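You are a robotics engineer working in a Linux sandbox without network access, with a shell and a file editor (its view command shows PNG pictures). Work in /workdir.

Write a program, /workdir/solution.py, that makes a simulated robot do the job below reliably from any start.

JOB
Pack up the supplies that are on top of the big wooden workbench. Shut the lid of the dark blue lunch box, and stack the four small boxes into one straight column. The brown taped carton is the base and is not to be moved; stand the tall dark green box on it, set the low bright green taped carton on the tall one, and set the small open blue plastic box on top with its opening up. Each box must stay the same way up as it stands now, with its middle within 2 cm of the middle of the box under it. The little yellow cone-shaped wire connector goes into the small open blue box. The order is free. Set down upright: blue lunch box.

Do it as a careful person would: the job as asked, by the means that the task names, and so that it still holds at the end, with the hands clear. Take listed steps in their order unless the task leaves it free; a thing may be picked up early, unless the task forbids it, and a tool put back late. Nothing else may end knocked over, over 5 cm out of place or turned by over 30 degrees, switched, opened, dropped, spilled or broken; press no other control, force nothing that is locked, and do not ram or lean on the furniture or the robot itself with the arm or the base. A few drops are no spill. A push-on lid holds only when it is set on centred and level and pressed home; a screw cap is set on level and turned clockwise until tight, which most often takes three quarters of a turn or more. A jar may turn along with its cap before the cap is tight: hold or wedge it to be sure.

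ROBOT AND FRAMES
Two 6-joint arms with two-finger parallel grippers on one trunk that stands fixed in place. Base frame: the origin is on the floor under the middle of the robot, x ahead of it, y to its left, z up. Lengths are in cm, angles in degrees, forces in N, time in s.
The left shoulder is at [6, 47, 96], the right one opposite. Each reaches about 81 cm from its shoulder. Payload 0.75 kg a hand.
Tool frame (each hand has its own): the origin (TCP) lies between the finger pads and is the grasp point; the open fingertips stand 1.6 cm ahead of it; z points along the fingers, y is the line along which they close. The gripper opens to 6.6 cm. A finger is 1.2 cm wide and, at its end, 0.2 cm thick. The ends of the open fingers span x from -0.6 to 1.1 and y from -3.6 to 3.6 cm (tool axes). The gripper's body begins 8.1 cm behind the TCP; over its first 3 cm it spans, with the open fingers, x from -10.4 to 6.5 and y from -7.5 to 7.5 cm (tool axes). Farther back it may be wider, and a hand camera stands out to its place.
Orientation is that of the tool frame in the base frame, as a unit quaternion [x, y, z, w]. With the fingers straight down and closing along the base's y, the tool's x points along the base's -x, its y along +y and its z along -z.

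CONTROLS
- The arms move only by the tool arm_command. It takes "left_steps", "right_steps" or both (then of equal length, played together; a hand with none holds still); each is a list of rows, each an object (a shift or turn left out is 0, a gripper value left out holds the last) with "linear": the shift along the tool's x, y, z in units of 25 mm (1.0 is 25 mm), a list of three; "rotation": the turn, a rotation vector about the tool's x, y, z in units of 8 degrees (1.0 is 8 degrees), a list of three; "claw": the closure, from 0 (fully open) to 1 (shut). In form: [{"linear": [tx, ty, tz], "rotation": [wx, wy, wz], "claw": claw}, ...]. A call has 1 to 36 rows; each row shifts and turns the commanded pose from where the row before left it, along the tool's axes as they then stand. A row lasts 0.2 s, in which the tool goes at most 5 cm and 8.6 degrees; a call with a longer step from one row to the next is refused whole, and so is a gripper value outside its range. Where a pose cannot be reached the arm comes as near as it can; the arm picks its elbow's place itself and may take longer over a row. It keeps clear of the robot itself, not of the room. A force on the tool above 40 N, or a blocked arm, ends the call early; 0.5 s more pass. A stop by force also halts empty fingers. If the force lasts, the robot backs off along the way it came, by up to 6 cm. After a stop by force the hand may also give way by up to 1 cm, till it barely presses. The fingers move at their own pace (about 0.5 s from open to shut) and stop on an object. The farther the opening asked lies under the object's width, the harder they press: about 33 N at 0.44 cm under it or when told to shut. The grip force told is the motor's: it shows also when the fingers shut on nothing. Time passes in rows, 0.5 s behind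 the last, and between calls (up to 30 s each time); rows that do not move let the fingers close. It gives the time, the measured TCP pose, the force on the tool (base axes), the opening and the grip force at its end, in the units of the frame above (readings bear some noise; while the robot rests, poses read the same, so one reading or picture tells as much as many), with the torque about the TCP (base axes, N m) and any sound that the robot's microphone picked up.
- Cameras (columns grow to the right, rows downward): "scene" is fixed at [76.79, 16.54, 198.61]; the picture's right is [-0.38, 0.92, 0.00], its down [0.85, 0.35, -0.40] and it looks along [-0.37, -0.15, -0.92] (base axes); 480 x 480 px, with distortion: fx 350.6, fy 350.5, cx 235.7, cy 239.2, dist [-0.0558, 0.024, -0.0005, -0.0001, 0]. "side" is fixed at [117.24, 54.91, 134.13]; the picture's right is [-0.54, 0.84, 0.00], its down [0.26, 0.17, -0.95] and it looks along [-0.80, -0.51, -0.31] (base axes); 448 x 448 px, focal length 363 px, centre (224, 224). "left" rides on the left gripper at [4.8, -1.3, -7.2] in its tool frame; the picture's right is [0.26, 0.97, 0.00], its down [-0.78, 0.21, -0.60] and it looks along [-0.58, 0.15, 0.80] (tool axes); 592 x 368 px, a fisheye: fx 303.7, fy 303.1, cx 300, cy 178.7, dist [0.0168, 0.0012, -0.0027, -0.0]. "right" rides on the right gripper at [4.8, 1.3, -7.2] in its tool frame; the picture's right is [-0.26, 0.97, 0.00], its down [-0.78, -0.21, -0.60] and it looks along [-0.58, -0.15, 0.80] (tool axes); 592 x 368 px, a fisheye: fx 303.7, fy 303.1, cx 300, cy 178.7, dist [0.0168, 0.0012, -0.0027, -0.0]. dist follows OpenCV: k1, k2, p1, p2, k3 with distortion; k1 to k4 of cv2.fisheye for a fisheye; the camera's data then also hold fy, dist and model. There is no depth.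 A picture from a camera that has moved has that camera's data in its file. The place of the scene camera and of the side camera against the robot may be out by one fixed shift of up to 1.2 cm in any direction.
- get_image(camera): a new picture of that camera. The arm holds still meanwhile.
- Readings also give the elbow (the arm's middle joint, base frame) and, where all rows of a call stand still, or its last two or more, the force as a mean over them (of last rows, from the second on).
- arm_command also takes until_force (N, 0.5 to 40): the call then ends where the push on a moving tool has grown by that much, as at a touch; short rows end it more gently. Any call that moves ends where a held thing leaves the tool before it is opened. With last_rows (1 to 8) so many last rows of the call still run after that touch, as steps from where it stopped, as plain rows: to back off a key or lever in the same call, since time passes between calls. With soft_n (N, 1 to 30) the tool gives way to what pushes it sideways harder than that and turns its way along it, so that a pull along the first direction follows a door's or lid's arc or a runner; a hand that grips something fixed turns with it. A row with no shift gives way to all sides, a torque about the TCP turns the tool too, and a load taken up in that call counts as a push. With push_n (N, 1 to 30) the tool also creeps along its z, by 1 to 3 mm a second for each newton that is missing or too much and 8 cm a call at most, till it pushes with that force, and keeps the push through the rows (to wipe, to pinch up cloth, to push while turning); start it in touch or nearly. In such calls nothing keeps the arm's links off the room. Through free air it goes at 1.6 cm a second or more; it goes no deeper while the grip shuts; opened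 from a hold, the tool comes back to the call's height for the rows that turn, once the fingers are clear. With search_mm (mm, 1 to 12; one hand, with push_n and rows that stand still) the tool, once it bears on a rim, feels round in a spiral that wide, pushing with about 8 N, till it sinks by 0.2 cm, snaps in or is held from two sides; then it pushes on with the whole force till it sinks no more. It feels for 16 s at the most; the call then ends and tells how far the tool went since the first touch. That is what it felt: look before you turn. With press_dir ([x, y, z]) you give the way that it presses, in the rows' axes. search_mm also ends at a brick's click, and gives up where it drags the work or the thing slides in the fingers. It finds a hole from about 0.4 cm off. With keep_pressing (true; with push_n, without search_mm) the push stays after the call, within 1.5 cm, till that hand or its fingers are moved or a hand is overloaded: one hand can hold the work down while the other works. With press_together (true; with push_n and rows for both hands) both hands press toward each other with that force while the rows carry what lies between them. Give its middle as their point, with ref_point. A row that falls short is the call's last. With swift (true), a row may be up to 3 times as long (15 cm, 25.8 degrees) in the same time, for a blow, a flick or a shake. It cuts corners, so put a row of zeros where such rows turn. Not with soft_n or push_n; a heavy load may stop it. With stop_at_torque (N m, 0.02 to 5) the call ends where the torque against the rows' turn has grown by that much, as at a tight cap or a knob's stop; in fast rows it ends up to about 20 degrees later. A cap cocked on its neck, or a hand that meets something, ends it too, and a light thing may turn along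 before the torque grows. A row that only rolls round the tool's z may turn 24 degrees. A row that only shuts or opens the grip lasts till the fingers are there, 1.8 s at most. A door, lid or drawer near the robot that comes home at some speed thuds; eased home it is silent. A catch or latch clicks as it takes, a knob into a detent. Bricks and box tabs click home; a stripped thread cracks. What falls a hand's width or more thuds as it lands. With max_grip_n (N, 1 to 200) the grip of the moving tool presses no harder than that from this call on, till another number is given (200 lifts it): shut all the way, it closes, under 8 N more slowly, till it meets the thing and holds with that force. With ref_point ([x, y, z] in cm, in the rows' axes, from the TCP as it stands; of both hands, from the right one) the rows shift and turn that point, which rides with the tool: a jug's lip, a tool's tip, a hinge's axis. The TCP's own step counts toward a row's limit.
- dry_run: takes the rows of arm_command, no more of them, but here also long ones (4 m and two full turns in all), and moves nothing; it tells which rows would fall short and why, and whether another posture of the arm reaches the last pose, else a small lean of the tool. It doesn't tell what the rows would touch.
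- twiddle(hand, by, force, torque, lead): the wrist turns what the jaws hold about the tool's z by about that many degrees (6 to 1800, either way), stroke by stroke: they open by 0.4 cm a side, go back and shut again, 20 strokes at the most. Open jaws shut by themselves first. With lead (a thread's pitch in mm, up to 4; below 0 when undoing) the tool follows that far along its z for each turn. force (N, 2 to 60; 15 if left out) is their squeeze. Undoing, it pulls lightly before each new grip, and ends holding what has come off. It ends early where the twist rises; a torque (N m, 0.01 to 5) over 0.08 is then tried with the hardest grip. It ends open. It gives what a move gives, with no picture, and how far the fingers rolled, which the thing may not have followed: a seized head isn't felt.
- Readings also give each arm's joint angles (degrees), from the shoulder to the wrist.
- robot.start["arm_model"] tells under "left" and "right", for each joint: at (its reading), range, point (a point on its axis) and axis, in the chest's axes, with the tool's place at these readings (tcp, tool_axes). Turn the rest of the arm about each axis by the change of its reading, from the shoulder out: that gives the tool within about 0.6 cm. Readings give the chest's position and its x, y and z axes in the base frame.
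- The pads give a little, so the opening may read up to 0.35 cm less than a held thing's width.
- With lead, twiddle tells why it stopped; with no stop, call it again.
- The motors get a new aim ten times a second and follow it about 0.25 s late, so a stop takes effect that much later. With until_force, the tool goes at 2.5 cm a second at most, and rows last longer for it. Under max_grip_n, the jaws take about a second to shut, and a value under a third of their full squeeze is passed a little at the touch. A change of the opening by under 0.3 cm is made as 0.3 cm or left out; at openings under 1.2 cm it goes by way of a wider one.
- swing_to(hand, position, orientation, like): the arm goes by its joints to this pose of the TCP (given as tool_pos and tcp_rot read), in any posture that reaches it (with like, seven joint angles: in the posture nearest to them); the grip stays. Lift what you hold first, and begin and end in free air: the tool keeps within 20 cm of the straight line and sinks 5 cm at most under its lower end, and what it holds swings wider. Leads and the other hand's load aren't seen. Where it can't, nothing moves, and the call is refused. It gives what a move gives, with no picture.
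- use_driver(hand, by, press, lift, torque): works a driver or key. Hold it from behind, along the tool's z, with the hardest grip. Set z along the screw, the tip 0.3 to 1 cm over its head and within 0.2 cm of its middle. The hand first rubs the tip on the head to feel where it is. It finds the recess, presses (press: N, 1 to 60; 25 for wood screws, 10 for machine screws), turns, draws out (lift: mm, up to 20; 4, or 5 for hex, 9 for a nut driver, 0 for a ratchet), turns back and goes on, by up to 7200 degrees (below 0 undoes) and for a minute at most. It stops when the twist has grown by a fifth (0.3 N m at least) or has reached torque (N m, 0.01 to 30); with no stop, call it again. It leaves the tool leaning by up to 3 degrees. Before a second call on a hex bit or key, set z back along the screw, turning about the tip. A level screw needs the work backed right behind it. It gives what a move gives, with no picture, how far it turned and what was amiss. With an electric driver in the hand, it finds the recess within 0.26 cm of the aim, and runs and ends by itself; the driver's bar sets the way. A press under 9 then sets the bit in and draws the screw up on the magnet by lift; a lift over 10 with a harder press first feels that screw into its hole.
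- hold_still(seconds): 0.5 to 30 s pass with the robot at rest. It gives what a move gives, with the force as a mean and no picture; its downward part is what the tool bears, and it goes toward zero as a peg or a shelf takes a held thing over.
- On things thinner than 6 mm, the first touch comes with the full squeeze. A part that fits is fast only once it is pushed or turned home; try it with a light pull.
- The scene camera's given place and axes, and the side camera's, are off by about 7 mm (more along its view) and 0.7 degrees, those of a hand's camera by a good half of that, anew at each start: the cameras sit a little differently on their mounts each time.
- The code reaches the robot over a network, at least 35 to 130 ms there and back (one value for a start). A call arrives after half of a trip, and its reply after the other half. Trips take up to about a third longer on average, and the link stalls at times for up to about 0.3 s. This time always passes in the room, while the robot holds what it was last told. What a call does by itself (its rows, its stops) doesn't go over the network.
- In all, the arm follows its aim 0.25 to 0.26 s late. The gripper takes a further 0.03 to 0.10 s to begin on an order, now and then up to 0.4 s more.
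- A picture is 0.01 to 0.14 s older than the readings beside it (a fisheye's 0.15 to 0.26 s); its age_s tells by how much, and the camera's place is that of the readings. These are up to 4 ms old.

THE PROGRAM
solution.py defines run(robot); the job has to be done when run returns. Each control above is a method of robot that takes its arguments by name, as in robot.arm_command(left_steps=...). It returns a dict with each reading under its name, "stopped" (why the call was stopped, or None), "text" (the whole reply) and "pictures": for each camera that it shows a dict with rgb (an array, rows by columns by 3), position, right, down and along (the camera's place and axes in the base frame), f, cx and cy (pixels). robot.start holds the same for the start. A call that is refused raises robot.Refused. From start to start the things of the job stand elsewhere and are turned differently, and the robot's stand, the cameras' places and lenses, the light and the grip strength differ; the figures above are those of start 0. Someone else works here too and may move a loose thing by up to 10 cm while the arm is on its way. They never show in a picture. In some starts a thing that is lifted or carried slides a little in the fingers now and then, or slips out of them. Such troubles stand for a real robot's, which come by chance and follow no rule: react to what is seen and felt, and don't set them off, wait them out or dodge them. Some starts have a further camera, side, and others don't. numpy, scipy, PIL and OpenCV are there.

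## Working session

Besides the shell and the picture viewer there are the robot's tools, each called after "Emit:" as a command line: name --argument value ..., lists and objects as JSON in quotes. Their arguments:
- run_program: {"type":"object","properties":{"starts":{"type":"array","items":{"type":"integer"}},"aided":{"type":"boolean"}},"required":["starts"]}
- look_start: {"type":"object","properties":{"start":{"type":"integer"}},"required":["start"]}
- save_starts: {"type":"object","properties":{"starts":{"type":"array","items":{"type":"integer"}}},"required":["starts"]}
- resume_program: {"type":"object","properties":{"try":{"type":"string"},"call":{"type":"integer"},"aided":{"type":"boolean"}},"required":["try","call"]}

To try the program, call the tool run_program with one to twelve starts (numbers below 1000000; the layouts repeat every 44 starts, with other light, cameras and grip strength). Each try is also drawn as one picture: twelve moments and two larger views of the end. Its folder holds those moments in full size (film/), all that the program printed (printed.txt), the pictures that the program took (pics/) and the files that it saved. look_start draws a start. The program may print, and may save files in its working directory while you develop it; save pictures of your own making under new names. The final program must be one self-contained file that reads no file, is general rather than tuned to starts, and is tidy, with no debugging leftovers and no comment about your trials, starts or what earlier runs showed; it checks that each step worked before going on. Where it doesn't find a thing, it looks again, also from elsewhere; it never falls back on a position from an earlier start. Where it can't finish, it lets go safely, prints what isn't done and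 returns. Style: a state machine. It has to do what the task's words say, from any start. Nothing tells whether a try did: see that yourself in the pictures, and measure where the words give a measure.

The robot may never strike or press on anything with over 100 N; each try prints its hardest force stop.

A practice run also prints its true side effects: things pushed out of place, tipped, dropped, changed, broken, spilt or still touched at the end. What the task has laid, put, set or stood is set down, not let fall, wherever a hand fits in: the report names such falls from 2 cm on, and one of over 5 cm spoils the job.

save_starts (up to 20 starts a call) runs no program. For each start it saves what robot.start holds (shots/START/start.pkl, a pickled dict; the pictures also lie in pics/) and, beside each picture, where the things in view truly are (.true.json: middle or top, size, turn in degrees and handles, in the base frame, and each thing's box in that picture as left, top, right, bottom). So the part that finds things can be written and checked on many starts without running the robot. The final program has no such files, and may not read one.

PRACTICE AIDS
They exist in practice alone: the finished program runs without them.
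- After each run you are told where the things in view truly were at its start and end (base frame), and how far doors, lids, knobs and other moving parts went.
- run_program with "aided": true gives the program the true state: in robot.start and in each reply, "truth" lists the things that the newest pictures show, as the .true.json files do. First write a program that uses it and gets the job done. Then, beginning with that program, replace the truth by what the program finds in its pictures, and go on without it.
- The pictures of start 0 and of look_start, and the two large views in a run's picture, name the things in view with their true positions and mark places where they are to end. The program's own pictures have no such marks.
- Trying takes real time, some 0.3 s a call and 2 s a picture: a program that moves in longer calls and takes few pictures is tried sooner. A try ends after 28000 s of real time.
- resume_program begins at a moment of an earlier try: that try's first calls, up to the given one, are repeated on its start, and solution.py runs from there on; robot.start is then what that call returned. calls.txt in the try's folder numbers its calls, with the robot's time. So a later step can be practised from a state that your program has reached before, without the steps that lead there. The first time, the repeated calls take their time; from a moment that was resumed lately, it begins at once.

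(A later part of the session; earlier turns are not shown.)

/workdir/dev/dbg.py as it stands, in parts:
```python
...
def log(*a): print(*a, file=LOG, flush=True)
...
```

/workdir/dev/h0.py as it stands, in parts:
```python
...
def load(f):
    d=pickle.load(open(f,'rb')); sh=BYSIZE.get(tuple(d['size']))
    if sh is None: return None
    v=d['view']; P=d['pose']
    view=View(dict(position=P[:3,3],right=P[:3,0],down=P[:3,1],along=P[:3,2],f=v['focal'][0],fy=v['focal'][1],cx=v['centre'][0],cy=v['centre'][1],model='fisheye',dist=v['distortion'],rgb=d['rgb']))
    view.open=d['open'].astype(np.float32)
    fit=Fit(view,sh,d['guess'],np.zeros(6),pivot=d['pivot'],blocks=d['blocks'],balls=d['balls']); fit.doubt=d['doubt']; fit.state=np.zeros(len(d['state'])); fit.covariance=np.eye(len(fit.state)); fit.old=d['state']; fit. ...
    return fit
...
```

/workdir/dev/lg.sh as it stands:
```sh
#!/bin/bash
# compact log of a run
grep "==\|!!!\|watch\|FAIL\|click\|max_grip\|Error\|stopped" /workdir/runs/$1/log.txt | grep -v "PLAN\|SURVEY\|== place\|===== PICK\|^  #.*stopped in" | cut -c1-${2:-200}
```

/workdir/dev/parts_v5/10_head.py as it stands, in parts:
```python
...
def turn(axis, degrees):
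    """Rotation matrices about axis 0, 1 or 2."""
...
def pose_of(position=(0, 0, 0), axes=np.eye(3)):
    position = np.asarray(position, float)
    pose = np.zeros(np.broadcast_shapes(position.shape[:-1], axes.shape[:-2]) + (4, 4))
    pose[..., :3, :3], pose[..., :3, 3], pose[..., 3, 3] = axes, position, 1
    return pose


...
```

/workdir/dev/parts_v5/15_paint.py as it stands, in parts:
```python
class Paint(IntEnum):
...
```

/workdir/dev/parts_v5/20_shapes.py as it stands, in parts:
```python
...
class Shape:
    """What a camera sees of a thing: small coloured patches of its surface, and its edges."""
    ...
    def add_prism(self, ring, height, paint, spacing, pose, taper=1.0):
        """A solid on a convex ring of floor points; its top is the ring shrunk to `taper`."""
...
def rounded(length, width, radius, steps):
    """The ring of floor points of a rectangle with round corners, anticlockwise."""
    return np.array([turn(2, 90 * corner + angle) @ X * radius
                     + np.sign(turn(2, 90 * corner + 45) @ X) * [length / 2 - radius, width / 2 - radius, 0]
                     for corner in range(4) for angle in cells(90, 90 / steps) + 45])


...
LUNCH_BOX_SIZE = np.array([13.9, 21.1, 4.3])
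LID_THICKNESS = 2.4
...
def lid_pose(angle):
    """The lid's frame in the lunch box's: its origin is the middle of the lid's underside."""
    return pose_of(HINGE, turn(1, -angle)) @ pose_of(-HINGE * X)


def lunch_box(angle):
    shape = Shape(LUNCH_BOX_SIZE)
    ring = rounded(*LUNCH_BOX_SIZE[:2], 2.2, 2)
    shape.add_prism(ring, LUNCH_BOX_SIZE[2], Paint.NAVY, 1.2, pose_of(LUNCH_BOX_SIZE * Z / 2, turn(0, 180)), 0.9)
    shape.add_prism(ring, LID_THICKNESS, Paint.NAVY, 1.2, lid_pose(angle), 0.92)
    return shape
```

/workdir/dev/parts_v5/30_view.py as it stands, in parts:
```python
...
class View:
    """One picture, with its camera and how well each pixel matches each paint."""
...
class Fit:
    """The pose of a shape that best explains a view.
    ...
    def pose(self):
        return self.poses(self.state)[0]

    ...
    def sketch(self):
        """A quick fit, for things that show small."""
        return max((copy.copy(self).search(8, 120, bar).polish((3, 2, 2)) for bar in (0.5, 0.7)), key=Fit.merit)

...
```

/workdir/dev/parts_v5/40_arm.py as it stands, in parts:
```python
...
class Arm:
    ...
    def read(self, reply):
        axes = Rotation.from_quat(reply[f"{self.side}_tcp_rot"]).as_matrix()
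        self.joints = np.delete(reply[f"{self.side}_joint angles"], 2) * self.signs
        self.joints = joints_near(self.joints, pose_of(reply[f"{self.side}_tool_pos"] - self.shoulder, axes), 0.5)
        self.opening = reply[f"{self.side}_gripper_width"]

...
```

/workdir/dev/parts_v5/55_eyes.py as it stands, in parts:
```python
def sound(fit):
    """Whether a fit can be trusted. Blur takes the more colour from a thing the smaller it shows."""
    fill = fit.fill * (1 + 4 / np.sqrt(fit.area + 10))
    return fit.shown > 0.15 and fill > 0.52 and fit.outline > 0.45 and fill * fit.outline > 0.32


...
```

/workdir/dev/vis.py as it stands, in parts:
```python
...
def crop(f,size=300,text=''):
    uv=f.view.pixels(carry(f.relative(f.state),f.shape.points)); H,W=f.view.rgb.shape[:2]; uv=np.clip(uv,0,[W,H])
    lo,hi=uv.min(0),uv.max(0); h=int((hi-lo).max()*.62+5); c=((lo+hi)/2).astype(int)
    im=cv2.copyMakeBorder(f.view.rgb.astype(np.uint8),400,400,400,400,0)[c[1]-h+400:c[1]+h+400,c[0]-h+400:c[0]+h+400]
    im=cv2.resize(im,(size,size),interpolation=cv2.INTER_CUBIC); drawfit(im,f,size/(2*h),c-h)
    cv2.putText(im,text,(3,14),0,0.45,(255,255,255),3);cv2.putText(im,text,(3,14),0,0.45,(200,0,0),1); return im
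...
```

```bash
cd /workdir/runs/031_start1; sed -n 180,225p log.txt | cut -c1-220; echo ......; sed -n 460,490p log.txt | cut -c1-220
```

```text
  #98 t171 r swing_to [ 64.22  -7.54 102.76] q [ 46  46  56 -88  44  92] F [16 14 -5] w 6.59 0.1   
  #99 t172 r swing_to [ 63.3   -7.48 103.11] q [ 46  44  59 -90  45  94] F [22 21 -3] w 6.59 0.2   
  #100 t173 r swing_to [ 62.33  -7.48 103.39] q [ 47  42  62 -90  45  95] F [21 20 -2] w 6.59 0.1   
  #101 t176 r 13 [ 55.46  -7.4  104.8 ] q [ 53  32  78 -93  51 103] F [16 18 -3] w 6.59 0.1   
    follow miss [-0.08  0.03  1.34  0.62 -0.92  0.33] dq [ 0.05 -1.08 -0.18 -0.26 -0.15 -0.27] moved [  7.3 -13.8  21.5  -5.1   6.8  10.6]
  #102 t184 r 36 [ 30.64 -51.6  122.17] q [-10 -26  86  -1 100   1] F [11 -1 12] w 6.59 0.0   
    follow miss [-0.55 -0.15  0.23 -0.55 -0.87 -1.15] dq [ 0.06 -1.28  0.65 -0.81 -0.33  0.85] moved [ -62.8  -57.     7.3   93.4   49.2 -102.8]
===== SURVEY cpu 11
  #103 pic scene
    survey lunch box (array([ 51.92, -38.93,  92.15]), 1) truth [53.9, -39.0, 92.2] yaw 90.0 tilt 0
    survey brown carton (array([49.36,  2.44, 93.  ]), -134) truth [51.0, 1.8, 93.0] yaw 46.0 tilt 0
    survey tall dark green box (array([62.8 , -7.42, 97.5 ]), 0) truth [64.4, -7.8, 97.5] yaw 4.0 tilt 0
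    survey bright green carton (array([48.76, 22.75, 92.  ]), 0) truth [50.3, 21.8, 92.0] yaw 0.0 tilt 0
    survey open blue box (array([53.89, 29.97, 93.5 ]), -1) truth [55.3, 29.2, 93.5] yaw 0.0 tilt 0
    survey wire connector (array([63.76, 21.53, 91.2 ]), 69) truth [65.2, 20.6, 91.2] yaw 71.0 tilt 0
    missing ['lunch box']
===== SEARCH cpu 15
  #104 pic scene
    survey lunch box (array([ 51.72, -39.78,  92.15]), 3) truth [53.9, -39.0, 92.2] yaw 90.0 tilt 0
    missing []
===== PLAN cpu 19
===== ALIGN cpu 19
  #105 t193 l 2 [ 31.24  51.52 122.06] q [-10 -24  84   0 100   0] F [-1  0  0] w 6.59 0.0   
  #106 t196 l 15 [ 32.71  31.79 113.32] q [ 30 -29 109   0  68   0] F [10 -4  9] w 6.59 0.1   
    follow miss [-0.19 -0.17  0.1   0.13 -0.05  0.02] dq [-0.8  -0.11 -0.13  0.59  0.26 -0.84] moved [-39.4  -4.5  25.1  -0.  -32.8   0.2]
  #107 pic left
    fit [9. 5. 4.] #107 f0.80 s1.00 o0.96 x1.5 pose [48.76 22.75 92.  ] yaw-0.2 lean0.0 cam [-1.36  1.66  0.26  2.85 -0.5  -0.68]
    sight left bright green carton OK err [-0.   -0.08 -0.08  2.1   1.12  1.25 -1.4   0.9   0.35] rel [-17.44  10.65  21.58] truth [50.3, 21.8, 92.0] yaw 0.0 tilt 0
  #108 t200 l 15 [ 30.96  51.35 122.15] q [-10 -25  85   1 101  -1] F [ -7  -4 -13] w 6.59 0.0   
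    follow miss [-0.23 -0.1   0.21 -0.45  0.11 -0.84] dq [ 0.56 -0.09 -0.45 -0.86  0.7   1.03] moved [ 39.8   4.2 -24.3  -0.3  32.1   0.3]
  #109 t201 r 2 [ 30.43 -51.6  122.04] q [-10 -26  86  -1 100   1] F [5 0 3] w 6.59 0.0   
  #110 t205 r 16 [ 45.05 -19.29 115.33] q [35  2 76  0 68  0] F [-12 -10  -9] w 6.59 0.0   
    follow miss [-0.15  0.2   0.34  0.13  0.13  0.38] dq [ 0.19  0.14 -0.86  0.28  0.75 -0.17] moved [ 45.2  28.8  -9.4   0.6 -33.   -0.6]
  #111 pic right
    fit [ 8.5  6.  15. ] #111 f0.87 s1.00 o0.98 x3.4 pose [62.81 -7.42 97.5 ] yaw1.1 lean0.0 cam [-2.66  0.88  0.56  4.73  1.86 -6.11]
    sight right tall dark green box OK err [-0.28 -0.21 -0.2   0.77 -0.84  7.3  -2.82  0.75  0.06] rel [-20.62 -10.6   18.39] truth [64.4, -7.8, 97.5] yaw 4.0 tilt 0
  #112 t210 r 16 [ 30.92 -51.43 121.99] q [-10 -25  85   0 100   0] F [10 -1  9] w 6.59 0.1   
    follow miss [-0.27  0.01  0.06  0.01  0.02  0.12] dq [-0.16 -0.38  0.14  0.11  0.27 -0.24] moved [-45.3 -27.4   9.2  -0.1  32.5  -0.1]
===== PLAN cpu 20
===== PICK cpu 20
== right tall dark green box pitch 12 [-0.   0.   3.5] gate 8.0 (array([ 49.36,   2.44, 103.5 ]), 61) brown carton
  #113 t211 r 2 [ 30.89 -51.43 121.97] q [-10 -25  85   0 100   0] F [ 9 -1  8] w 6.59 0.0   
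  #114 t216 r 21 [ 52.92 -12.99 106.49] q [ 43  25  62 -22  64  30] F [-5 -5  0] w 6.59 0.1   
  #115 t217 r swing_to [ 52.51 -10.9  105.39] q [ 44  27  60 -22  64  31] F [-17 -18  -8] w 6.59 0.1   
  #116 t218 r 2 [ 52.54 -10.83 105.46] q [ 45  27  60 -23  64  31] F [-16 -17  -7] w 6.59 0.0   
    follow miss [-0.05  0.09  0.34  0.07 -0.12 -0.07] dq [ 0.14  0.03 -0.64 -0.05  0.52  0.01] moved [ 54.6  52.3 -24.4 -22.6 -37.   31.1]
......
    follow miss [-0.13 -0.26  0.68 -0.16 -0.57  0.18] dq [-0.18 -0.83 -0.1  -1.73 -0.38  1.27] moved [ -3.5 -14.4  16.6   6.9  -2.6  -8.4]
  #252 pic left
    fit [ 8.5  6.  15. ] #252 f0.95 s1.00 o0.85 x2.1 pose [ 49.15   2.26 103.73] yaw60.8 lean0.7 cam [0. 0. 0. 0. 0. 0.]
    fit [ 8.5  6.  15. ] #252 f0.95 s1.00 o0.83 x1.2 pose [ 49.12   2.27 103.75] yaw60.5 lean0.9 cam [0. 0. 0. 0. 0. 0.]
    watch off [-0.1  -0.26  0.14] lean 0.5 d28 el31 ERR prior [0.02 0.17 0.  ] seen [-0.15  0.17  0.23] fused [0.   0.17 0.14] tilt 0
===== SURVEY cpu 46
  #253 t443 r 8 [ 52.53 -11.56 116.51] q [ 34   7  92 -98 -11  84] F [ 2  1 -5] w 6.59 0.1   
  #254 t444 r swing_to [ 53.4  -12.77 117.12] q [ 33   6  92 -99  -9  85] F [ 1  2 -4] w 6.59 0.1   
  #255 t445 r swing_to [ 56.01 -18.05 120.24] q [ 30   4  92 -94  -1  80] F [ 2  2 -1] w 6.59 0.1   
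  #256 t446 r swing_to [ 57.73 -23.78 122.79] q [ 26   2  91 -79   7  67] F [ 0  0 -3] w 6.59 0.1   
  #257 t447 r swing_to [ 58.19 -26.73 123.72] q [ 25   1  91 -77  11  65] F [ 1 -1 -5] w 6.59 0.1   
  #258 t453 r 30 [ 30.95 -51.42 122.47] q [-10 -26  85   0 100   0] F [  2   2 -10] w 6.59 0.0   
    follow miss [-0.24  0.03  0.54 -0.59 -1.1   0.11] dq [ 0.28 -0.67 -0.39 -0.42 -0.12 -0.05] moved [-48.1 -35.8  -8.9 107.5 122.8 -92.3]
  #259 t458 l 19 [ 30.67  51.7  122.23] q [-11 -26  85   0 101  -1] F [10  0 10] w 6.59 0.1   
    follow miss [-0.53  0.25  0.3   0.23 -0.14 -0.17] dq [ 0.92 -0.63 -0.15 -0.18  0.58  1.08] moved [ 58.2 -36.9  21.7   1.9  15.6   2.3]
  #260 pic scene
    survey lunch box (array([ 51.72, -39.78,  92.15]), 3) truth [53.9, -39.0, 92.2] yaw 90.0 tilt 0
    survey brown carton (array([49.36,  2.44, 93.  ]), -134) truth [51.0, 1.8, 93.0] yaw 46.0 tilt 0
    survey tall dark green box (array([ 49.26,   2.18, 103.5 ]), 61) truth [50.8, 1.4, 103.5] yaw 62.0 tilt 0
    survey bright green carton (array([48.77, 22.75, 92.  ]), 0) truth [50.3, 21.8, 92.0] yaw 0.0 tilt 0
    survey open blue box (array([53.89, 29.97, 93.5 ]), -1) truth [55.3, 29.2, 93.5] yaw 0.0 tilt 0
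    survey wire connector (array([63.76, 21.53, 91.2 ]), 69) truth [65.2, 20.6, 91.2] yaw 71.0 tilt 0
    missing ['lunch box']
===== SEARCH cpu 50
  #261 pic scene
    survey lunch box (array([ 51.63, -39.82,  92.15]), 1) truth [53.9, -39.0, 92.2] yaw 90.0 tilt 0
    missing []
===== PLAN cpu 54
===== PICK cpu 54
== left bright green carton pitch 28 [-2.4  0.   0.9] gate 6.2 (array([ 49.26,   2.18, 113.  ]), -74) tall dark green box
  #262 t467 l 2 [ 30.56  51.71 122.13] q [-11 -26  85   0 101  -1] F [6 0 5] w 6.59 0.0   
```

```bash
cd /workdir/dev; ls ../runs/031_start1/pics | head -30; grep -c "missing \['lunch" ../runs/0*/log.txt | grep -v ":0"; cat h4.py | head -30
```

```text
000_left.json
000_left.png
000_right.json
000_right.png
000_scene.json
000_scene.png
000_side.json
000_side.png
012_scene.json
012_scene.png
016_left.json
016_left.png
021_right.json
021_right.png
028_scene.json
028_scene.png
049_scene.json
049_scene.png
056_right.json
056_right.png
064_right.json
064_right.png
069_right.json
069_right.png
127_scene.json
127_scene.png
128_scene.json
128_scene.png
131_left.json
131_left.png
../runs/031_start1/log.txt:3
from c3 import *
errs=[]; Q={}; old=Eyes.find
def f(s,v,t,b):
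    r=old(s,v,t,b)
    if r: Q.setdefault(t.name,[]).append((r.fill,r.outline,quality(r)))
    return r
Eyes.find=f; t0=time.time()
for s in range(int(sys.argv[1]),int(sys.argv[2])):
    class R: start=pickle.load(open(f'/workdir/shots/{s}/start.pkl','rb'))
    w=World(R); e=Eyes(R,w); T=truth(s); miss=e.survey(View(R.start['pictures']['scene'],'scene'),w.standing())
    d={k:np.r_[getattr(w,k).middle[:2]-T[n]['centre'][:2],wrap(heading(getattr(w,k).pose[:3,0])-T[n]['yaw'],180)] for k,n in NAMES.items() if getattr(w,k).pose is not None}
    m=np.median([v[:2] for v in d.values()],0); bad={k:(v-np.r_[m,0]).round(1) for k,v in d.items() if norm(v[:2]-m)>.9 or abs(v[2])>5 and k!='connector'}
    if 'tall_box' in d: errs.append(d['tall_box']-np.r_[m,0])
    if miss or bad: print(s,[t.name for t in miss],bad,flush=True)
print(np.std(errs,0),np.abs(errs).max(0),time.time()-t0)
for k,v in Q.items(): print(k,np.sort(v,0)[:3].T.ravel(),np.median(v,0))
```

```bash
cd /workdir/dev; cat > h5.py <<'E'
from c3 import *
import os
from PIL import Image
def loadview(p):
    j=json.load(open(p+'.json')); j=j.get('camera',j); j['rgb']=np.array(Image.open(p+'.png').convert('RGB')); return j
if __name__=='__main__':
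  print(open('/workdir/runs/031_start1/pics/127_scene.json').read()[:700])
E
python3 h5.py; sed -n 1,60p h2.py
```

```text
{"position": [68.33, 23.7, 202.15], "right": [-0.5938, 0.8046, 0.0], "down": [0.7336, 0.5414, -0.4107], "along": [-0.3305, -0.2439, -0.9118], "f": 368.8, "cx": 235.7, "cy": 239.2, "fy": 368.7, "dist": [-0.0558, 0.024, -0.0005, -0.0001, 0], "model": "radial", "age_s": 0.069}
from h0 import *
size={'t':(8.5,6,15),'o':(9.5,5.7,7),'g':(9,5,4),'b':(11,7,6),'c':(2.4,1.5,2.4)}[sys.argv[1]]
ims=[];n=0;t0=time.time();uns=0
for f in files(size,sys.argv[2] if len(sys.argv)>2 else '*'):
    ft=load(f); new=ft.solve(); old=copy.copy(ft); old.state=ft.old; old.polish((2,)); n+=1
    pts=grid(*np.outer(ft.shape.size,[-.5,.5])); d=norm(ft.view.pixels(carry(new.relative(new.state),pts))-ft.view.pixels(carry(old.relative(old.state),pts))).max()
    uns+=not sound(new)
    if d>5 or not sound(new):
        print(name(f),'d%.0f'%d,'old f%.2f o%.2f e%.2f'%(old.fill,old.outline,old.edges),'new f%.2f o%.2f e%.2f x%.1f'%(new.fill,new.outline,new.edges,norm(new.state)),'' if sound(new) else 'UNSOUND')
        ims.append(crop(new,220,name(f)+('' if sound(new) else ' X')))
print(n,len(ims),'unsound',uns,'%.2fs each'%((time.time()-t0)/n))
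while len(ims)%8: ims.append(ims[0]*0)
cv2.imwrite('a.png',np.vstack([np.hstack(ims[i:i+8]) for i in range(0,len(ims),8)])[...,::-1])
```

```bash
cd /workdir/dev; cat > h5.py <<'E'
from c3 import *
import os
from PIL import Image
def loadview(p):
    j=json.load(open(p+'.json')); j['rgb']=np.array(Image.open(p+'.png').convert('RGB')); return View(j,'scene')
if __name__=='__main__':
  v=loadview('/workdir/runs/031_start1/pics/127_scene'); ims=[]
  for k in range(8):
    f=Fit(v,lunch_box(0),pose_of((51.9,-38.9,92.15),turn(2,1)),[.7,.7,0,0,0,5]).sketch()
    print(f.fill,f.outline,f.shown,f.area,f.pose[:3,3],sound(f)); ims.append(crop(f,300,'%.2f %.2f'%(f.fill,f.outline)))
  m=(v.matches[Paint.NAVY]*255).astype(np.uint8); ims[-1]=cv2.resize(np.dstack([m]*3),(300,300))
  cv2.imwrite('a.png',np.vstack([np.hstack(ims[:4]),np.hstack(ims[4:])])[...,::-1])
E
python3 h5.py
```

```text
0.9981694156301698 0.3561643835616438 0.9997652703730789 4259.220633922447 [ 51.56 -39.04  92.15] False
0.9984019586600136 0.3835616438356164 0.9997660446114602 4273.3191607661865 [ 51.66 -38.81  92.15] False
0.9981431764680523 0.3561643835616438 0.9997652313147551 4258.511863590928 [ 51.56 -39.05  92.15] False
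0.9981376292400947 0.3561643835616438 0.9997652199993313 4258.306572760153 [ 51.56 -39.06  92.15] False
0.9983993868167969 0.3835616438356164 0.9997660454071553 4273.333698004869 [ 51.66 -38.81  92.15] False
0.9985028372886501 0.3698630136986301 0.9997659862913637 4272.253929551915 [ 51.65 -38.83  92.15] False
0.9980926955128613 0.3493150684931507 0.9997651894963108 4257.753268220396 [ 51.56 -39.07  92.15] False
0.9981677123751501 0.3561643835616438 0.9997652454280651 4258.76794299512 [ 51.56 -39.05  92.15] False
```

View /workdir/dev/a.png

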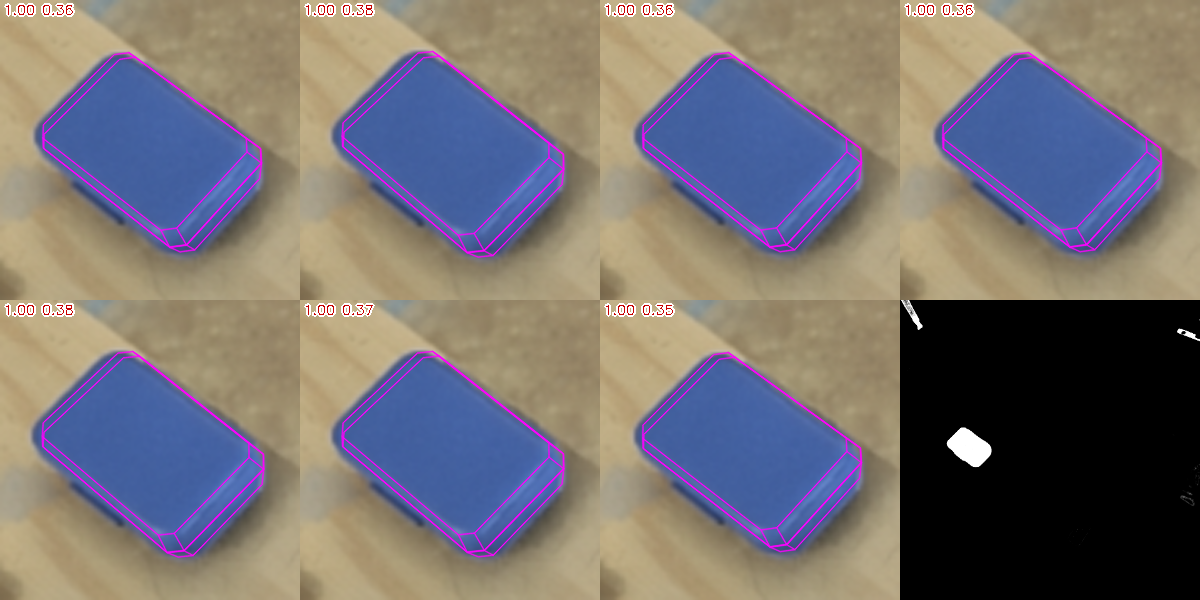

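```bash
cd /workdir/dev; cat > h6.py <<'E'
from h5 import *
import re
rows=[]
for d in sorted(glob.glob('/workdir/runs/0[23]*')):
    fs=sorted(glob.glob(d+'/pics/*_scene.png'))
    if len(fs)<4 or not os.path.exists(d+'/log.txt'): continue
    L=open(d+'/log.txt').read(); m=re.findall(r'survey lunch box \(array\(\[([^\]]*)\]\), (-?\d+)\)',L)
    if not m: continue
    for k,f,ang in ((0,fs[0],105),(-1,fs[-1],0)):
        p=np.array([float(x) for x in m[k][0].split(',')]); v=loadview(f[:-4]); out=[]
        for zd in (0,1):
            ft=Fit(v,lunch_box(ang),pose_of(p,turn(2,int(m[k][1]))),[.7,.7,zd,0,0,5]).sketch(); out.append('f%.2f o%.2f z%.1f'%(ft.fill,ft.outline,ft.pose[2,3]))
        print(d[-12:],ang,out,flush=True)
E
python3 h6.py
```

```text
s/020_start5 105 ['f0.98 o0.94 z92.2', 'f0.98 o0.93 z92.9']
s/020_start5 0 ['f0.98 o0.91 z92.2', 'f0.98 o0.80 z91.4']
s/021_start5 105 ['f0.98 o0.94 z92.2', 'f0.98 o0.93 z92.9']
s/021_start5 0 ['f0.98 o0.89 z92.2', 'f0.99 o0.79 z91.4']
s/022_start5 105 ['f0.98 o0.94 z92.2', 'f0.98 o0.92 z92.9']
s/022_start5 0 ['f0.98 o0.88 z92.2', 'f0.98 o0.81 z91.5']
/023_start20 105 ['f0.99 o0.88 z92.2', 'f0.99 o0.90 z92.7']
/023_start20 0 ['f0.99 o0.54 z92.2', 'f0.99 o0.63 z93.6']
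/023_start36 105 ['f1.00 o0.90 z92.2', 'f0.99 o0.92 z92.4']
/023_start36 0 ['f1.00 o0.63 z92.2', 'f1.00 o0.73 z93.5']
/023_start41 105 ['f0.99 o0.89 z92.2', 'f0.99 o0.91 z92.9']
/023_start41 0 ['f0.99 o0.66 z92.2', 'f0.99 o0.80 z94.0']
s/023_start5 105 ['f0.98 o0.94 z92.2', 'f0.98 o0.93 z92.8']
s/023_start5 0 ['f0.99 o0.59 z92.2', 'f0.98 o0.67 z93.5']
/029_start11 105 ['f0.98 o0.83 z92.2', 'f0.98 o0.89 z93.3']
/029_start11 0 ['f0.99 o0.83 z92.2', 'f0.99 o0.86 z93.5']
/029_start19 105 ['f0.96 o0.76 z92.2', 'f0.96 o0.80 z92.5']
/029_start19 0 ['f1.00 o0.48 z92.2', 'f1.00 o0.65 z93.8']
/029_start29 105 ['f1.00 o0.90 z92.2', 'f1.00 o0.95 z92.7']
/029_start29 0 ['f1.00 o0.66 z92.2', 'f1.00 o0.82 z93.4']
s/029_start4 105 ['f1.00 o0.90 z92.2', 'f0.99 o0.93 z92.4']
s/029_start4 0 ['f0.90 o0.46 z92.2', 'f0.90 o0.54 z93.3']
/029_start49 105 ['f1.00 o0.86 z92.2', 'f1.00 o0.88 z92.7']
/029_start49 0 ['f1.00 o0.69 z92.2', 'f0.99 o0.81 z93.8']
/029_start85 105 ['f0.98 o0.87 z92.2', 'f0.98 o0.89 z92.7']
/029_start85 0 ['f0.99 o0.77 z92.2', 'f0.98 o0.86 z94.1']
s/031_start1 105 ['f1.00 o0.71 z92.2', 'f1.00 o0.79 z92.7']
s/031_start1 0 ['f1.00 o0.37 z92.2', 'f1.00 o0.50 z92.3']
/031_start11 105 ['f0.98 o0.83 z92.2', 'f0.98 o0.89 z93.3']
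/031_start11 0 ['f0.99 o0.87 z92.2', 'f0.99 o0.87 z93.6']
/031_start12 105 ['f1.00 o0.81 z92.2', 'f1.00 o0.87 z93.1']
/031_start12 0 ['f1.00 o0.53 z92.2', 'f1.00 o0.92 z94.3']
/031_start13 105 ['f0.99 o0.83 z92.2', 'f0.99 o0.82 z92.7']
/031_start13 0 ['f0.99 o0.74 z92.2', 'f0.99 o0.86 z93.7']
s/031_start2 105 ['f1.00 o0.81 z92.2', 'f1.00 o0.93 z93.3']
s/031_start2 0 ['f1.00 o0.54 z92.2', 'f1.00 o0.71 z93.9']
s/031_start6 105 ['f1.00 o0.84 z92.2', 'f0.99 o0.88 z92.8']
s/031_start6 0 ['f1.00 o0.55 z92.2', 'f1.00 o0.77 z94.1']
s/031_start8 105 ['f0.98 o0.76 z92.2', 'f0.98 o0.78 z92.6']
s/031_start8 0 ['f0.99 o0.62 z92.2', 'f0.99 o0.72 z93.6']
s/031_start9 105 ['f0.99 o0.77 z92.2', 'f0.99 o0.80 z92.8']
s/031_start9 0 ['f1.00 o0.57 z92.2', 'f1.00 o0.65 z93.0']
```

```bash
cd /workdir/dev; cat > h7.py <<'E'
from h5 import *
import re
S=[]
for d in sorted(glob.glob('/workdir/runs/0[23]*')):
    fs=sorted(glob.glob(d+'/pics/*_scene.png'))
    if len(fs)<4 or not os.path.exists(d+'/log.txt') or d.endswith('start5'): continue
    L=open(d+'/log.txt').read(); m=re.findall(r'survey lunch box \(array\(\[([^\]]*)\]\), (-?\d+)\)',L)
    if not m: continue
    for k,f,ang in ((0,fs[0],105),(-1,fs[-1],0)):
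        S.append((loadview(f[:-4]),pose_of(np.array([float(x) for x in m[k][0].split(',')]),turn(2,int(m[k][1]))),ang))
def lb(angle,g,gb,taper,r):
    shape = Shape(LUNCH_BOX_SIZE)
    shape.add_prism(rounded(*LUNCH_BOX_SIZE[:2]+gb, r, 2), LUNCH_BOX_SIZE[2], Paint.NAVY, 1.2, pose_of(LUNCH_BOX_SIZE * Z / 2, turn(0, 180)), 0.9)
    shape.add_prism(rounded(*LUNCH_BOX_SIZE[:2]+g, r, 2), LID_THICKNESS, Paint.NAVY, 1.2, lid_pose(angle), taper)
    return shape
for P in eval(sys.argv[1]):
    o={0:[],105:[]}
    for v,p,a in S: f=Fit(v,lb(a,*P),p,[.7,.7,0,0,0,5]).sketch(); o[a].append((f.outline,f.fill))
    print(P,[(np.mean(o[a],0).round(2),np.min(o[a],0).round(2)) for a in o],flush=True)
E
python3 h7.py "[(0,0,.92,2.2),(.4,.4,.92,2.2),(.7,.7,.92,2.2),(.7,.3,.92,2.2)]" > /tmp/a.txt & python3 h7.py "[(.4,.4,.96,2.2),(.7,.7,.9,2.2),(.4,.4,.92,1.6),(1,.6,.92,2.2)]"; wait; cat /tmp/a.txt
```

```text
(0.4, 0.4, 0.96, 2.2) [(array([0.76, 0.98]), array([0.59, 0.88])), (array([0.83, 0.98]), array([0.71, 0.96]))]
(0.7, 0.7, 0.9, 2.2) [(array([0.72, 0.97]), array([0.56, 0.88])), (array([0.76, 0.97]), array([0.62, 0.94]))]
(0.4, 0.4, 0.92, 1.6) [(array([0.76, 0.98]), array([0.57, 0.88])), (array([0.77, 0.98]), array([0.64, 0.95]))]
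(1, 0.6, 0.92, 2.2) [(array([0.69, 0.97]), array([0.54, 0.87])), (array([0.73, 0.97]), array([0.62, 0.94]))]
(0, 0, 0.92, 2.2) [(array([0.62, 0.99]), array([0.37, 0.9 ])), (array([0.83, 0.99]), array([0.7 , 0.96]))]
(0.4, 0.4, 0.92, 2.2) [(array([0.77, 0.98]), array([0.59, 0.89])), (array([0.87, 0.98]), array([0.77, 0.95]))]
(0.7, 0.7, 0.92, 2.2) [(array([0.71, 0.97]), array([0.57, 0.88])), (array([0.76, 0.97]), array([0.62, 0.94]))]
(0.7, 0.3, 0.92, 2.2) [(array([0.77, 0.98]), array([0.59, 0.88])), (array([0.81, 0.98]), array([0.71, 0.96]))]
```

```bash
cd /workdir/dev; ./lg.sh 031_start2 190 | head -70; cat ../runs/031_start2/printed.txt
```

```text
===== ALIGN cpu 4
===== LID cpu 5
  #26 t43 r 2 [ 30.78 -51.36 121.86] q [-10 -26  85   0 100  -1] F [5 2 4] w 0.0 0.1 {'max_grip_n': 10}  
  #33 t68 r 7 [ 57.   -38.86  99.1 ] q [ 9 22 74  0 70 12] F [ 6  3 13] w 0.0 0.2   ['heard: click']
    == touched at -0.8 above goal (3.5,)
== left wire connector pitch 70 [-0.01 -0.02  0.85] gate 5.0 None None
  #47 t96 l 2 [62.47 30.97 92.55] q [18 35 67 -9 57 21] F [-14   4   1] w 2.28 8.5 {'max_grip_n': 10}  
===== STOW cpu 9
  #61 t113 l swing_to [ 64.47  39.42 101.24] q [  8  39  42  -2  82 -83] F [-2  1 -1] w 1.13 0.1  stopped (left hand): the held thing left the tool; the commanded pose is now the measured on
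!!!! the left arm stopped: stopped (left hand): the held thing left the tool; the commanded pose is now the measured one
!!!! the wire connector slipped out of the fingers
===== RECOVER cpu 9
===== ALIGN cpu 11
== left open blue box pitch 24 [-0.  0.  2.] gate 9.0 (array([48.23, 33.  , 93.5 ]), -60) None
  #97 t189 l 2 [64.68 39.33 95.82] q [ 11  22 104  39 -16 -36] F [-12   1   3] w 5.64 12.1 {'max_grip_n': 15}  
===== SET_ASIDE cpu 29
    == touched at -3.8 above goal (7,)
===== SEARCH cpu 31
== right tall dark green box pitch 16 [-0.   0.   3.5] gate 8.1 (array([ 49.75,   0.31, 103.5 ]), 12) brown carton
  #174 t328 r 2 [ 64.83 -24.55 100.77] q [  30   27   89 -101   30  117] F [-12  -5   2] w 5.83 22.7 {'max_grip_n': 25}  
===== STACK cpu 37
    watch off [-3.13 -2.96  4.04] lean 1.6 d32 el27 ERR prior [-0.29  0.05  0.51] seen [ 0.16 -0.04  0.07] fused [-0.19 -0.04  0.24] tilt 2
    watch off [0.06 0.16 1.6 ] lean 0.8 d32 el31 ERR prior [-0.13 -0.04 -0.06] seen [ 0.04  0.   -0.18] fused [-0.07  0.   -0.1 ] tilt 1
    == touched at -0.0 above goal ()
    watch off [-0.03 -0.1  -0.16] lean 0.7 d33 el34 ERR prior [-0.08  0.05 -0.04] seen [-0.01  0.04 -0.21] fused [-0.09  0.04 -0.16] tilt 1
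    watch off [-0.08  0.11 -0.22] lean 0.5 d33 el34 ERR prior [-0.01 -0.02  0.  ] seen [-0.29  0.06 -0.18] fused [-0.22  0.06 -0.22] tilt 0
===== SEARCH cpu 40
== left bright green carton pitch 32 [-0.   0.   0.9] gate 7.3 (array([ 49.66,   0.41, 113.  ]), -25) tall dark green box
  #248 t454 l 2 [61.04 15.69 92.88] q [ 39  35  82 -74  32  92] F [-15  13   2] w 4.9 17.3 {'max_grip_n': 20}  
===== STACK cpu 42
    watch off [-2.62  3.11  3.93] lean 5.9 d27 el2 ERR prior [-0.33  0.17  0.33] seen [0.01 0.1  0.13] fused [-0.21  0.1   0.13] tilt 6
    watch off [ 0.02 -0.07  1.12] lean 3.4 d27 el8 ERR prior [-0.2  -0.05  0.56] seen [-0.02 -0.08  0.  ] fused [-0.18 -0.08  0.02] tilt 4
    watch off [ 0.05 -0.03  1.56] lean 1.3 d27 el7 ERR prior [-0.15 -0.04  0.04] seen [-0.06 -0.07 -0.05] fused [-0.12 -0.07 -0.04] tilt 2
  #268 t481 l swing_to [ 49.79   1.84 115.58] q [ 53  31  39 -24  65  27] F [-18  23 -18] w 4.9 17.9  stopped (left hand): the force on the tool passed its limit at 40 N (the readings are fr
!!!! the left arm stopped: stopped (left hand): the force on the tool passed its limit at 40 N (the readings are from after the stop); the commanded pose is now the measured one
  #272 t484 l swing_to [ 49.77   1.82 114.88] q [ 53  31  40 -24  65  27] F [-2  3 -5] w 4.9 17.8  stopped (left hand): the force on the tool passed its limit at 40 N (the readings are from 
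!!!! the left arm stopped: stopped (left hand): the force on the tool passed its limit at 40 N (the readings are from after the stop); the commanded pose is now the measured one
    == touched at -0.0 above goal ()
    watch off [-0.17  0.29 -0.  ] lean 0.1 d27 el10 ERR prior [-0.17 -0.11 -0.04] seen [-0.24 -0.12  0.01] fused [-0.19 -0.12 -0.  ] tilt 1
    watch off [-0.16  0.31 -0.05] lean 0.1 d27 el10 ERR prior [-0.19 -0.12  0.  ] seen [-0.13 -0.1  -0.05] fused [-0.17 -0.1  -0.05] tilt 0
===== SEARCH cpu 53
== left open blue box pitch 24 [-1.28  0.    0.7 ] gate 7.6 (array([ 49.51,   0.72, 118.5 ]), -25) bright green carton
  #354 t602 l 2 [48.1  35.84 93.9 ] q [  -8   12  124   88   56 -132] F [-7  0  3] w 5.64 13.5 {'max_grip_n': 15}  
===== STACK cpu 55
!!!! the open blue box slipped out of the fingers
===== RECOVER cpu 55
===== SEARCH cpu 57
===== ALIGN cpu 58
== left open blue box pitch 24 [-1.28  0.    0.7 ] gate 7.6 (array([ 49.51,   0.72, 118.5 ]), -40) bright green carton
    sight left open blue box FAIL err [ 0.04 -0.46 -0.71 -0.94 -1.03 -7.75 -2.03 -1.54  0.75] rel [-9.45  0.07  4.25] truth [45.5, 33.2, 92.8] yaw -51.0 tilt 90
!!!! the open blue box does not show in front of the fingers
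===== RECOVER cpu 65
===== SEARCH cpu 66
===== ALIGN cpu 67
== left open blue box pitch 32 [-1.28  0.    0.7 ] gate 8.0 (array([ 49.51,   0.72, 118.5 ]), -40) bright green carton
    sight left open blue box FAIL err [ 0.25 -0.19  0.12 -5.09  0.01 -6.21 -0.96 -0.17  0.61] rel [-9.07  0.15  5.69] truth [45.5, 33.2, 92.8] yaw -51.0 tilt 90
!!!! the open blue box does not show in front of the fingers
===== RECOVER cpu 74
===== SEARCH cpu 75
===== ALIGN cpu 76
== left open blue box pitch 20 [-2.57  0.    0.7 ] gate 6.0 (array([ 49.51,   0.72, 118.5 ]), -32) bright green carton
  #513 t944 l 2 [45.09 31.81 93.66] q [  3   7 138 -64 -48  32] F [-9  1  1] w 0.24 16.5 {'max_grip_n': 15}  
!!!! the fingers missed the open blue box
===== RECOVER cpu 85
===== SEARCH cpu 87
===== ALIGN cpu 88
== left open blue box pitch 16 [-1.28  0.    2.  ] gate 7.3 (array([ 49.51,   0.72, 118.5 ]), -25) bright green carton
  #569 t1065 l 2 [41.67 23.42 93.6 ] q [ 60  28 104 -71  85 133] F [-2  3  4] w 0.0 25.5 {'max_grip_n': 15}  
!!!! the fingers missed the open blue box
===== RECOVER cpu 94
STOW: the wire connector slipped out of the fingers
STACK: the open blue box slipped out of the fingers
PICK: the open blue box does not show in front of the fingers
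PICK: the open blue box does not show in front of the fingers
PICK: the fingers missed the open blue box
PICK: the fingers missed the open blue box
PICK: the fingers missed the open blue box
PICK: the fingers missed the open blue box
PICK: the fingers missed the open blue box
PICK: the open blue box does not show in front of the fingers
PICK: the fingers missed the open blue box
PICK: the fingers missed the open blue box
PICK: the fingers missed the open blue box
ALIGN: the open blue box is not where it was
PICK: the open blue box is not where it was
Not done: the wire connector was not found; the open blue box is not on the column; the wire connector is not in the open box
```

```bash
cd /workdir/runs; grep -H "== spilt" 0*/log.txt | cut -c1-200; cat ../dev/x9.py; grep -n "STOW\|===== SURVEY" 031_start6/log.txt | head; sed -n 1,5p 031_start6/calls.txt
```

```text
017_start0/log.txt:    == spilt False yellow max 0.00 sum 0.0 truth [61.3, 43.7, 91.6] yaw 83.0 tilt 0 truth [60.7, 43.7, 93.5] yaw 1.0 tilt 0
017_start26/log.txt:    == spilt False yellow max 0.00 sum 0.0 truth [58.7, 29.2, 91.6] yaw -121.0 tilt 0 truth [57.1, 28.0, 93.5] yaw 0.0 tilt 0
017_start28/log.txt:    == spilt False yellow max 0.00 sum 0.0 truth [56.5, 36.5, 91.6] yaw 64.0 tilt 0 truth [54.9, 36.0, 93.5] yaw 0.0 tilt 0
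017_start7/log.txt:    == spilt False yellow max 0.00 sum 0.0 truth [60.2, 39.5, 91.6] yaw -115.0 tilt 0 truth [59.1, 39.6, 93.5] yaw 1.0 tilt 0
023_start20/log.txt:    == spilt False count 16 truth [61.2, 38.3, 91.6] yaw -169.0 tilt 0 truth [60.1, 38.3, 93.5] yaw 0.0 tilt 0
023_start36/log.txt:    == spilt False count 8 truth [64.1, 37.6, 91.6] yaw 111.0 tilt 0 truth [61.4, 37.8, 93.5] yaw 0.0 tilt 0
023_start41/log.txt:    == spilt False count 0 truth [58.1, 37.6, 91.0] yaw 138.0 tilt 97 truth [56.8, 38.5, 93.5] yaw 15.0 tilt 0
023_start5/log.txt:    == spilt False count 58 truth [55.1, 45.4, 91.0] yaw -67.0 tilt 97 truth [56.4, 44.6, 93.5] yaw -44.0 tilt 0
029_start11/log.txt:    == spilt False count 0 truth [59.2, 53.6, 91.6] yaw -113.0 tilt 0 truth [58.0, 53.0, 93.5] yaw -1.0 tilt 0
029_start19/log.txt:    == spilt False count 5 truth [65.3, 24.1, 91.6] yaw -113.0 tilt 0 truth [63.8, 24.3, 93.5] yaw 0.0 tilt 0
029_start29/log.txt:    == spilt False count 0 truth [50.5, 44.0, 91.6] yaw 104.0 tilt 0 truth [50.6, 44.2, 93.5] yaw 0.0 tilt 0
029_start4/log.txt:    == spilt False count 83 truth [66.7, 33.4, 91.0] yaw -49.0 tilt 97 truth [64.1, 34.6, 93.5] yaw -5.0 tilt 0
029_start49/log.txt:    == spilt False count 0 truth [58.3, 44.5, 91.6] yaw 68.0 tilt 0 truth [57.9, 45.2, 93.5] yaw -44.0 tilt 0
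029_start85/log.txt:    == spilt False count 0 truth [58.6, 39.6, 91.0] yaw -178.0 tilt 97 truth [57.7, 40.3, 93.5] yaw 14.0 tilt 0
031_start11/log.txt:    == spilt False count 0 truth [58.8, 53.6, 91.6] yaw -113.0 tilt 0 truth [58.0, 53.0, 93.5] yaw -1.0 tilt 0
031_start12/log.txt:    == spilt False count 0 truth [66.5, 38.7, 91.6] yaw 106.0 tilt 0 truth [63.9, 38.4, 93.5] yaw 0.0 tilt 0
031_start13/log.txt:    == spilt False count 0 truth [62.4, 32.9, 91.6] yaw 95.0 tilt 0 truth [59.8, 33.4, 93.5] yaw -3.0 tilt 0
031_start6/log.txt:    == spilt False count 0 truth [59.0, 29.9, 91.6] yaw 136.0 tilt 0 truth [57.8, 29.9, 93.5] yaw 0.0 tilt 0
031_start8/log.txt:    == spilt False count 0 truth [67.5, 45.0, 91.6] yaw -115.0 tilt 0 truth [65.4, 44.6, 93.5] yaw 1.0 tilt 0
031_start9/log.txt:    == spilt False count 15 truth [58.1, 36.6, 91.6] yaw 47.0 tilt 0 truth [57.4, 37.6, 93.5] yaw -45.0 tilt 0
def run(robot):
    robot.start['pictures'] = {c: robot.get_image(camera=c)['pictures'][c] for c in ('left', 'right')}
    P = Proxy(robot); instrument(P)
    try:
        w = World(P); arm = max(w.arms, key=lambda a: a.pose[0, 3]); arm.load = w.tall_box; arm.grip = np.eye(4)
        old = arm.read
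        def read(reply):
            old(reply); J = jacobian(arm.joints); J = np.r_[J[:3] / 100 * 180 / np.pi, J[3:]]
            W = np.r_[reply[arm.side + '_ft_force'], reply[arm.side + '_moment']]
            log('== q', arm.joints, 'q-aim', arm.joints - arm.aim, 'tau', J.T @ W, 'F%.0f' % norm(W[:3]), 'z', P.truth['screw box']['centre'][2])
        arm.read = read
        arm.swing(arm.joints - arm.lag(arm.joints, 0))
        e = np.eye(6)
        moves = [-.4 * e[1] - .3 * e[2]] * 10 + [-.5 * e[1]] * 6 + [.5 * e[1]] * 9 + [.4 * e[2]] * 12 + [.5 * e[1]] * 3 + [-.4 * e[2]] * 8 + [-.5 * e[1]] * 12
        for d in moves:
            try:
                if not arm.aim_known: arm.swing(arm.joints - arm.lag(arm.joints, 0))
                arm.glide(np.array([arm.aim, arm.aim + d]), 0.5)
            except Trouble: pass
    except Exception: log(traceback.format_exc())
1:===== SURVEY cpu 0
67:===== SURVEY cpu 7
105:===== STOW cpu 11
148:===== SURVEY cpu 12
224:===== SURVEY cpu 23
326:===== SURVEY cpu 32
393:===== SURVEY cpu 39
485:===== SURVEY cpu 44
1 0.8 s swing_to
2 3.0 s arm_command
3 3.7 s swing_to
4 4.5 s swing_to
5 5.4 s swing_to
```

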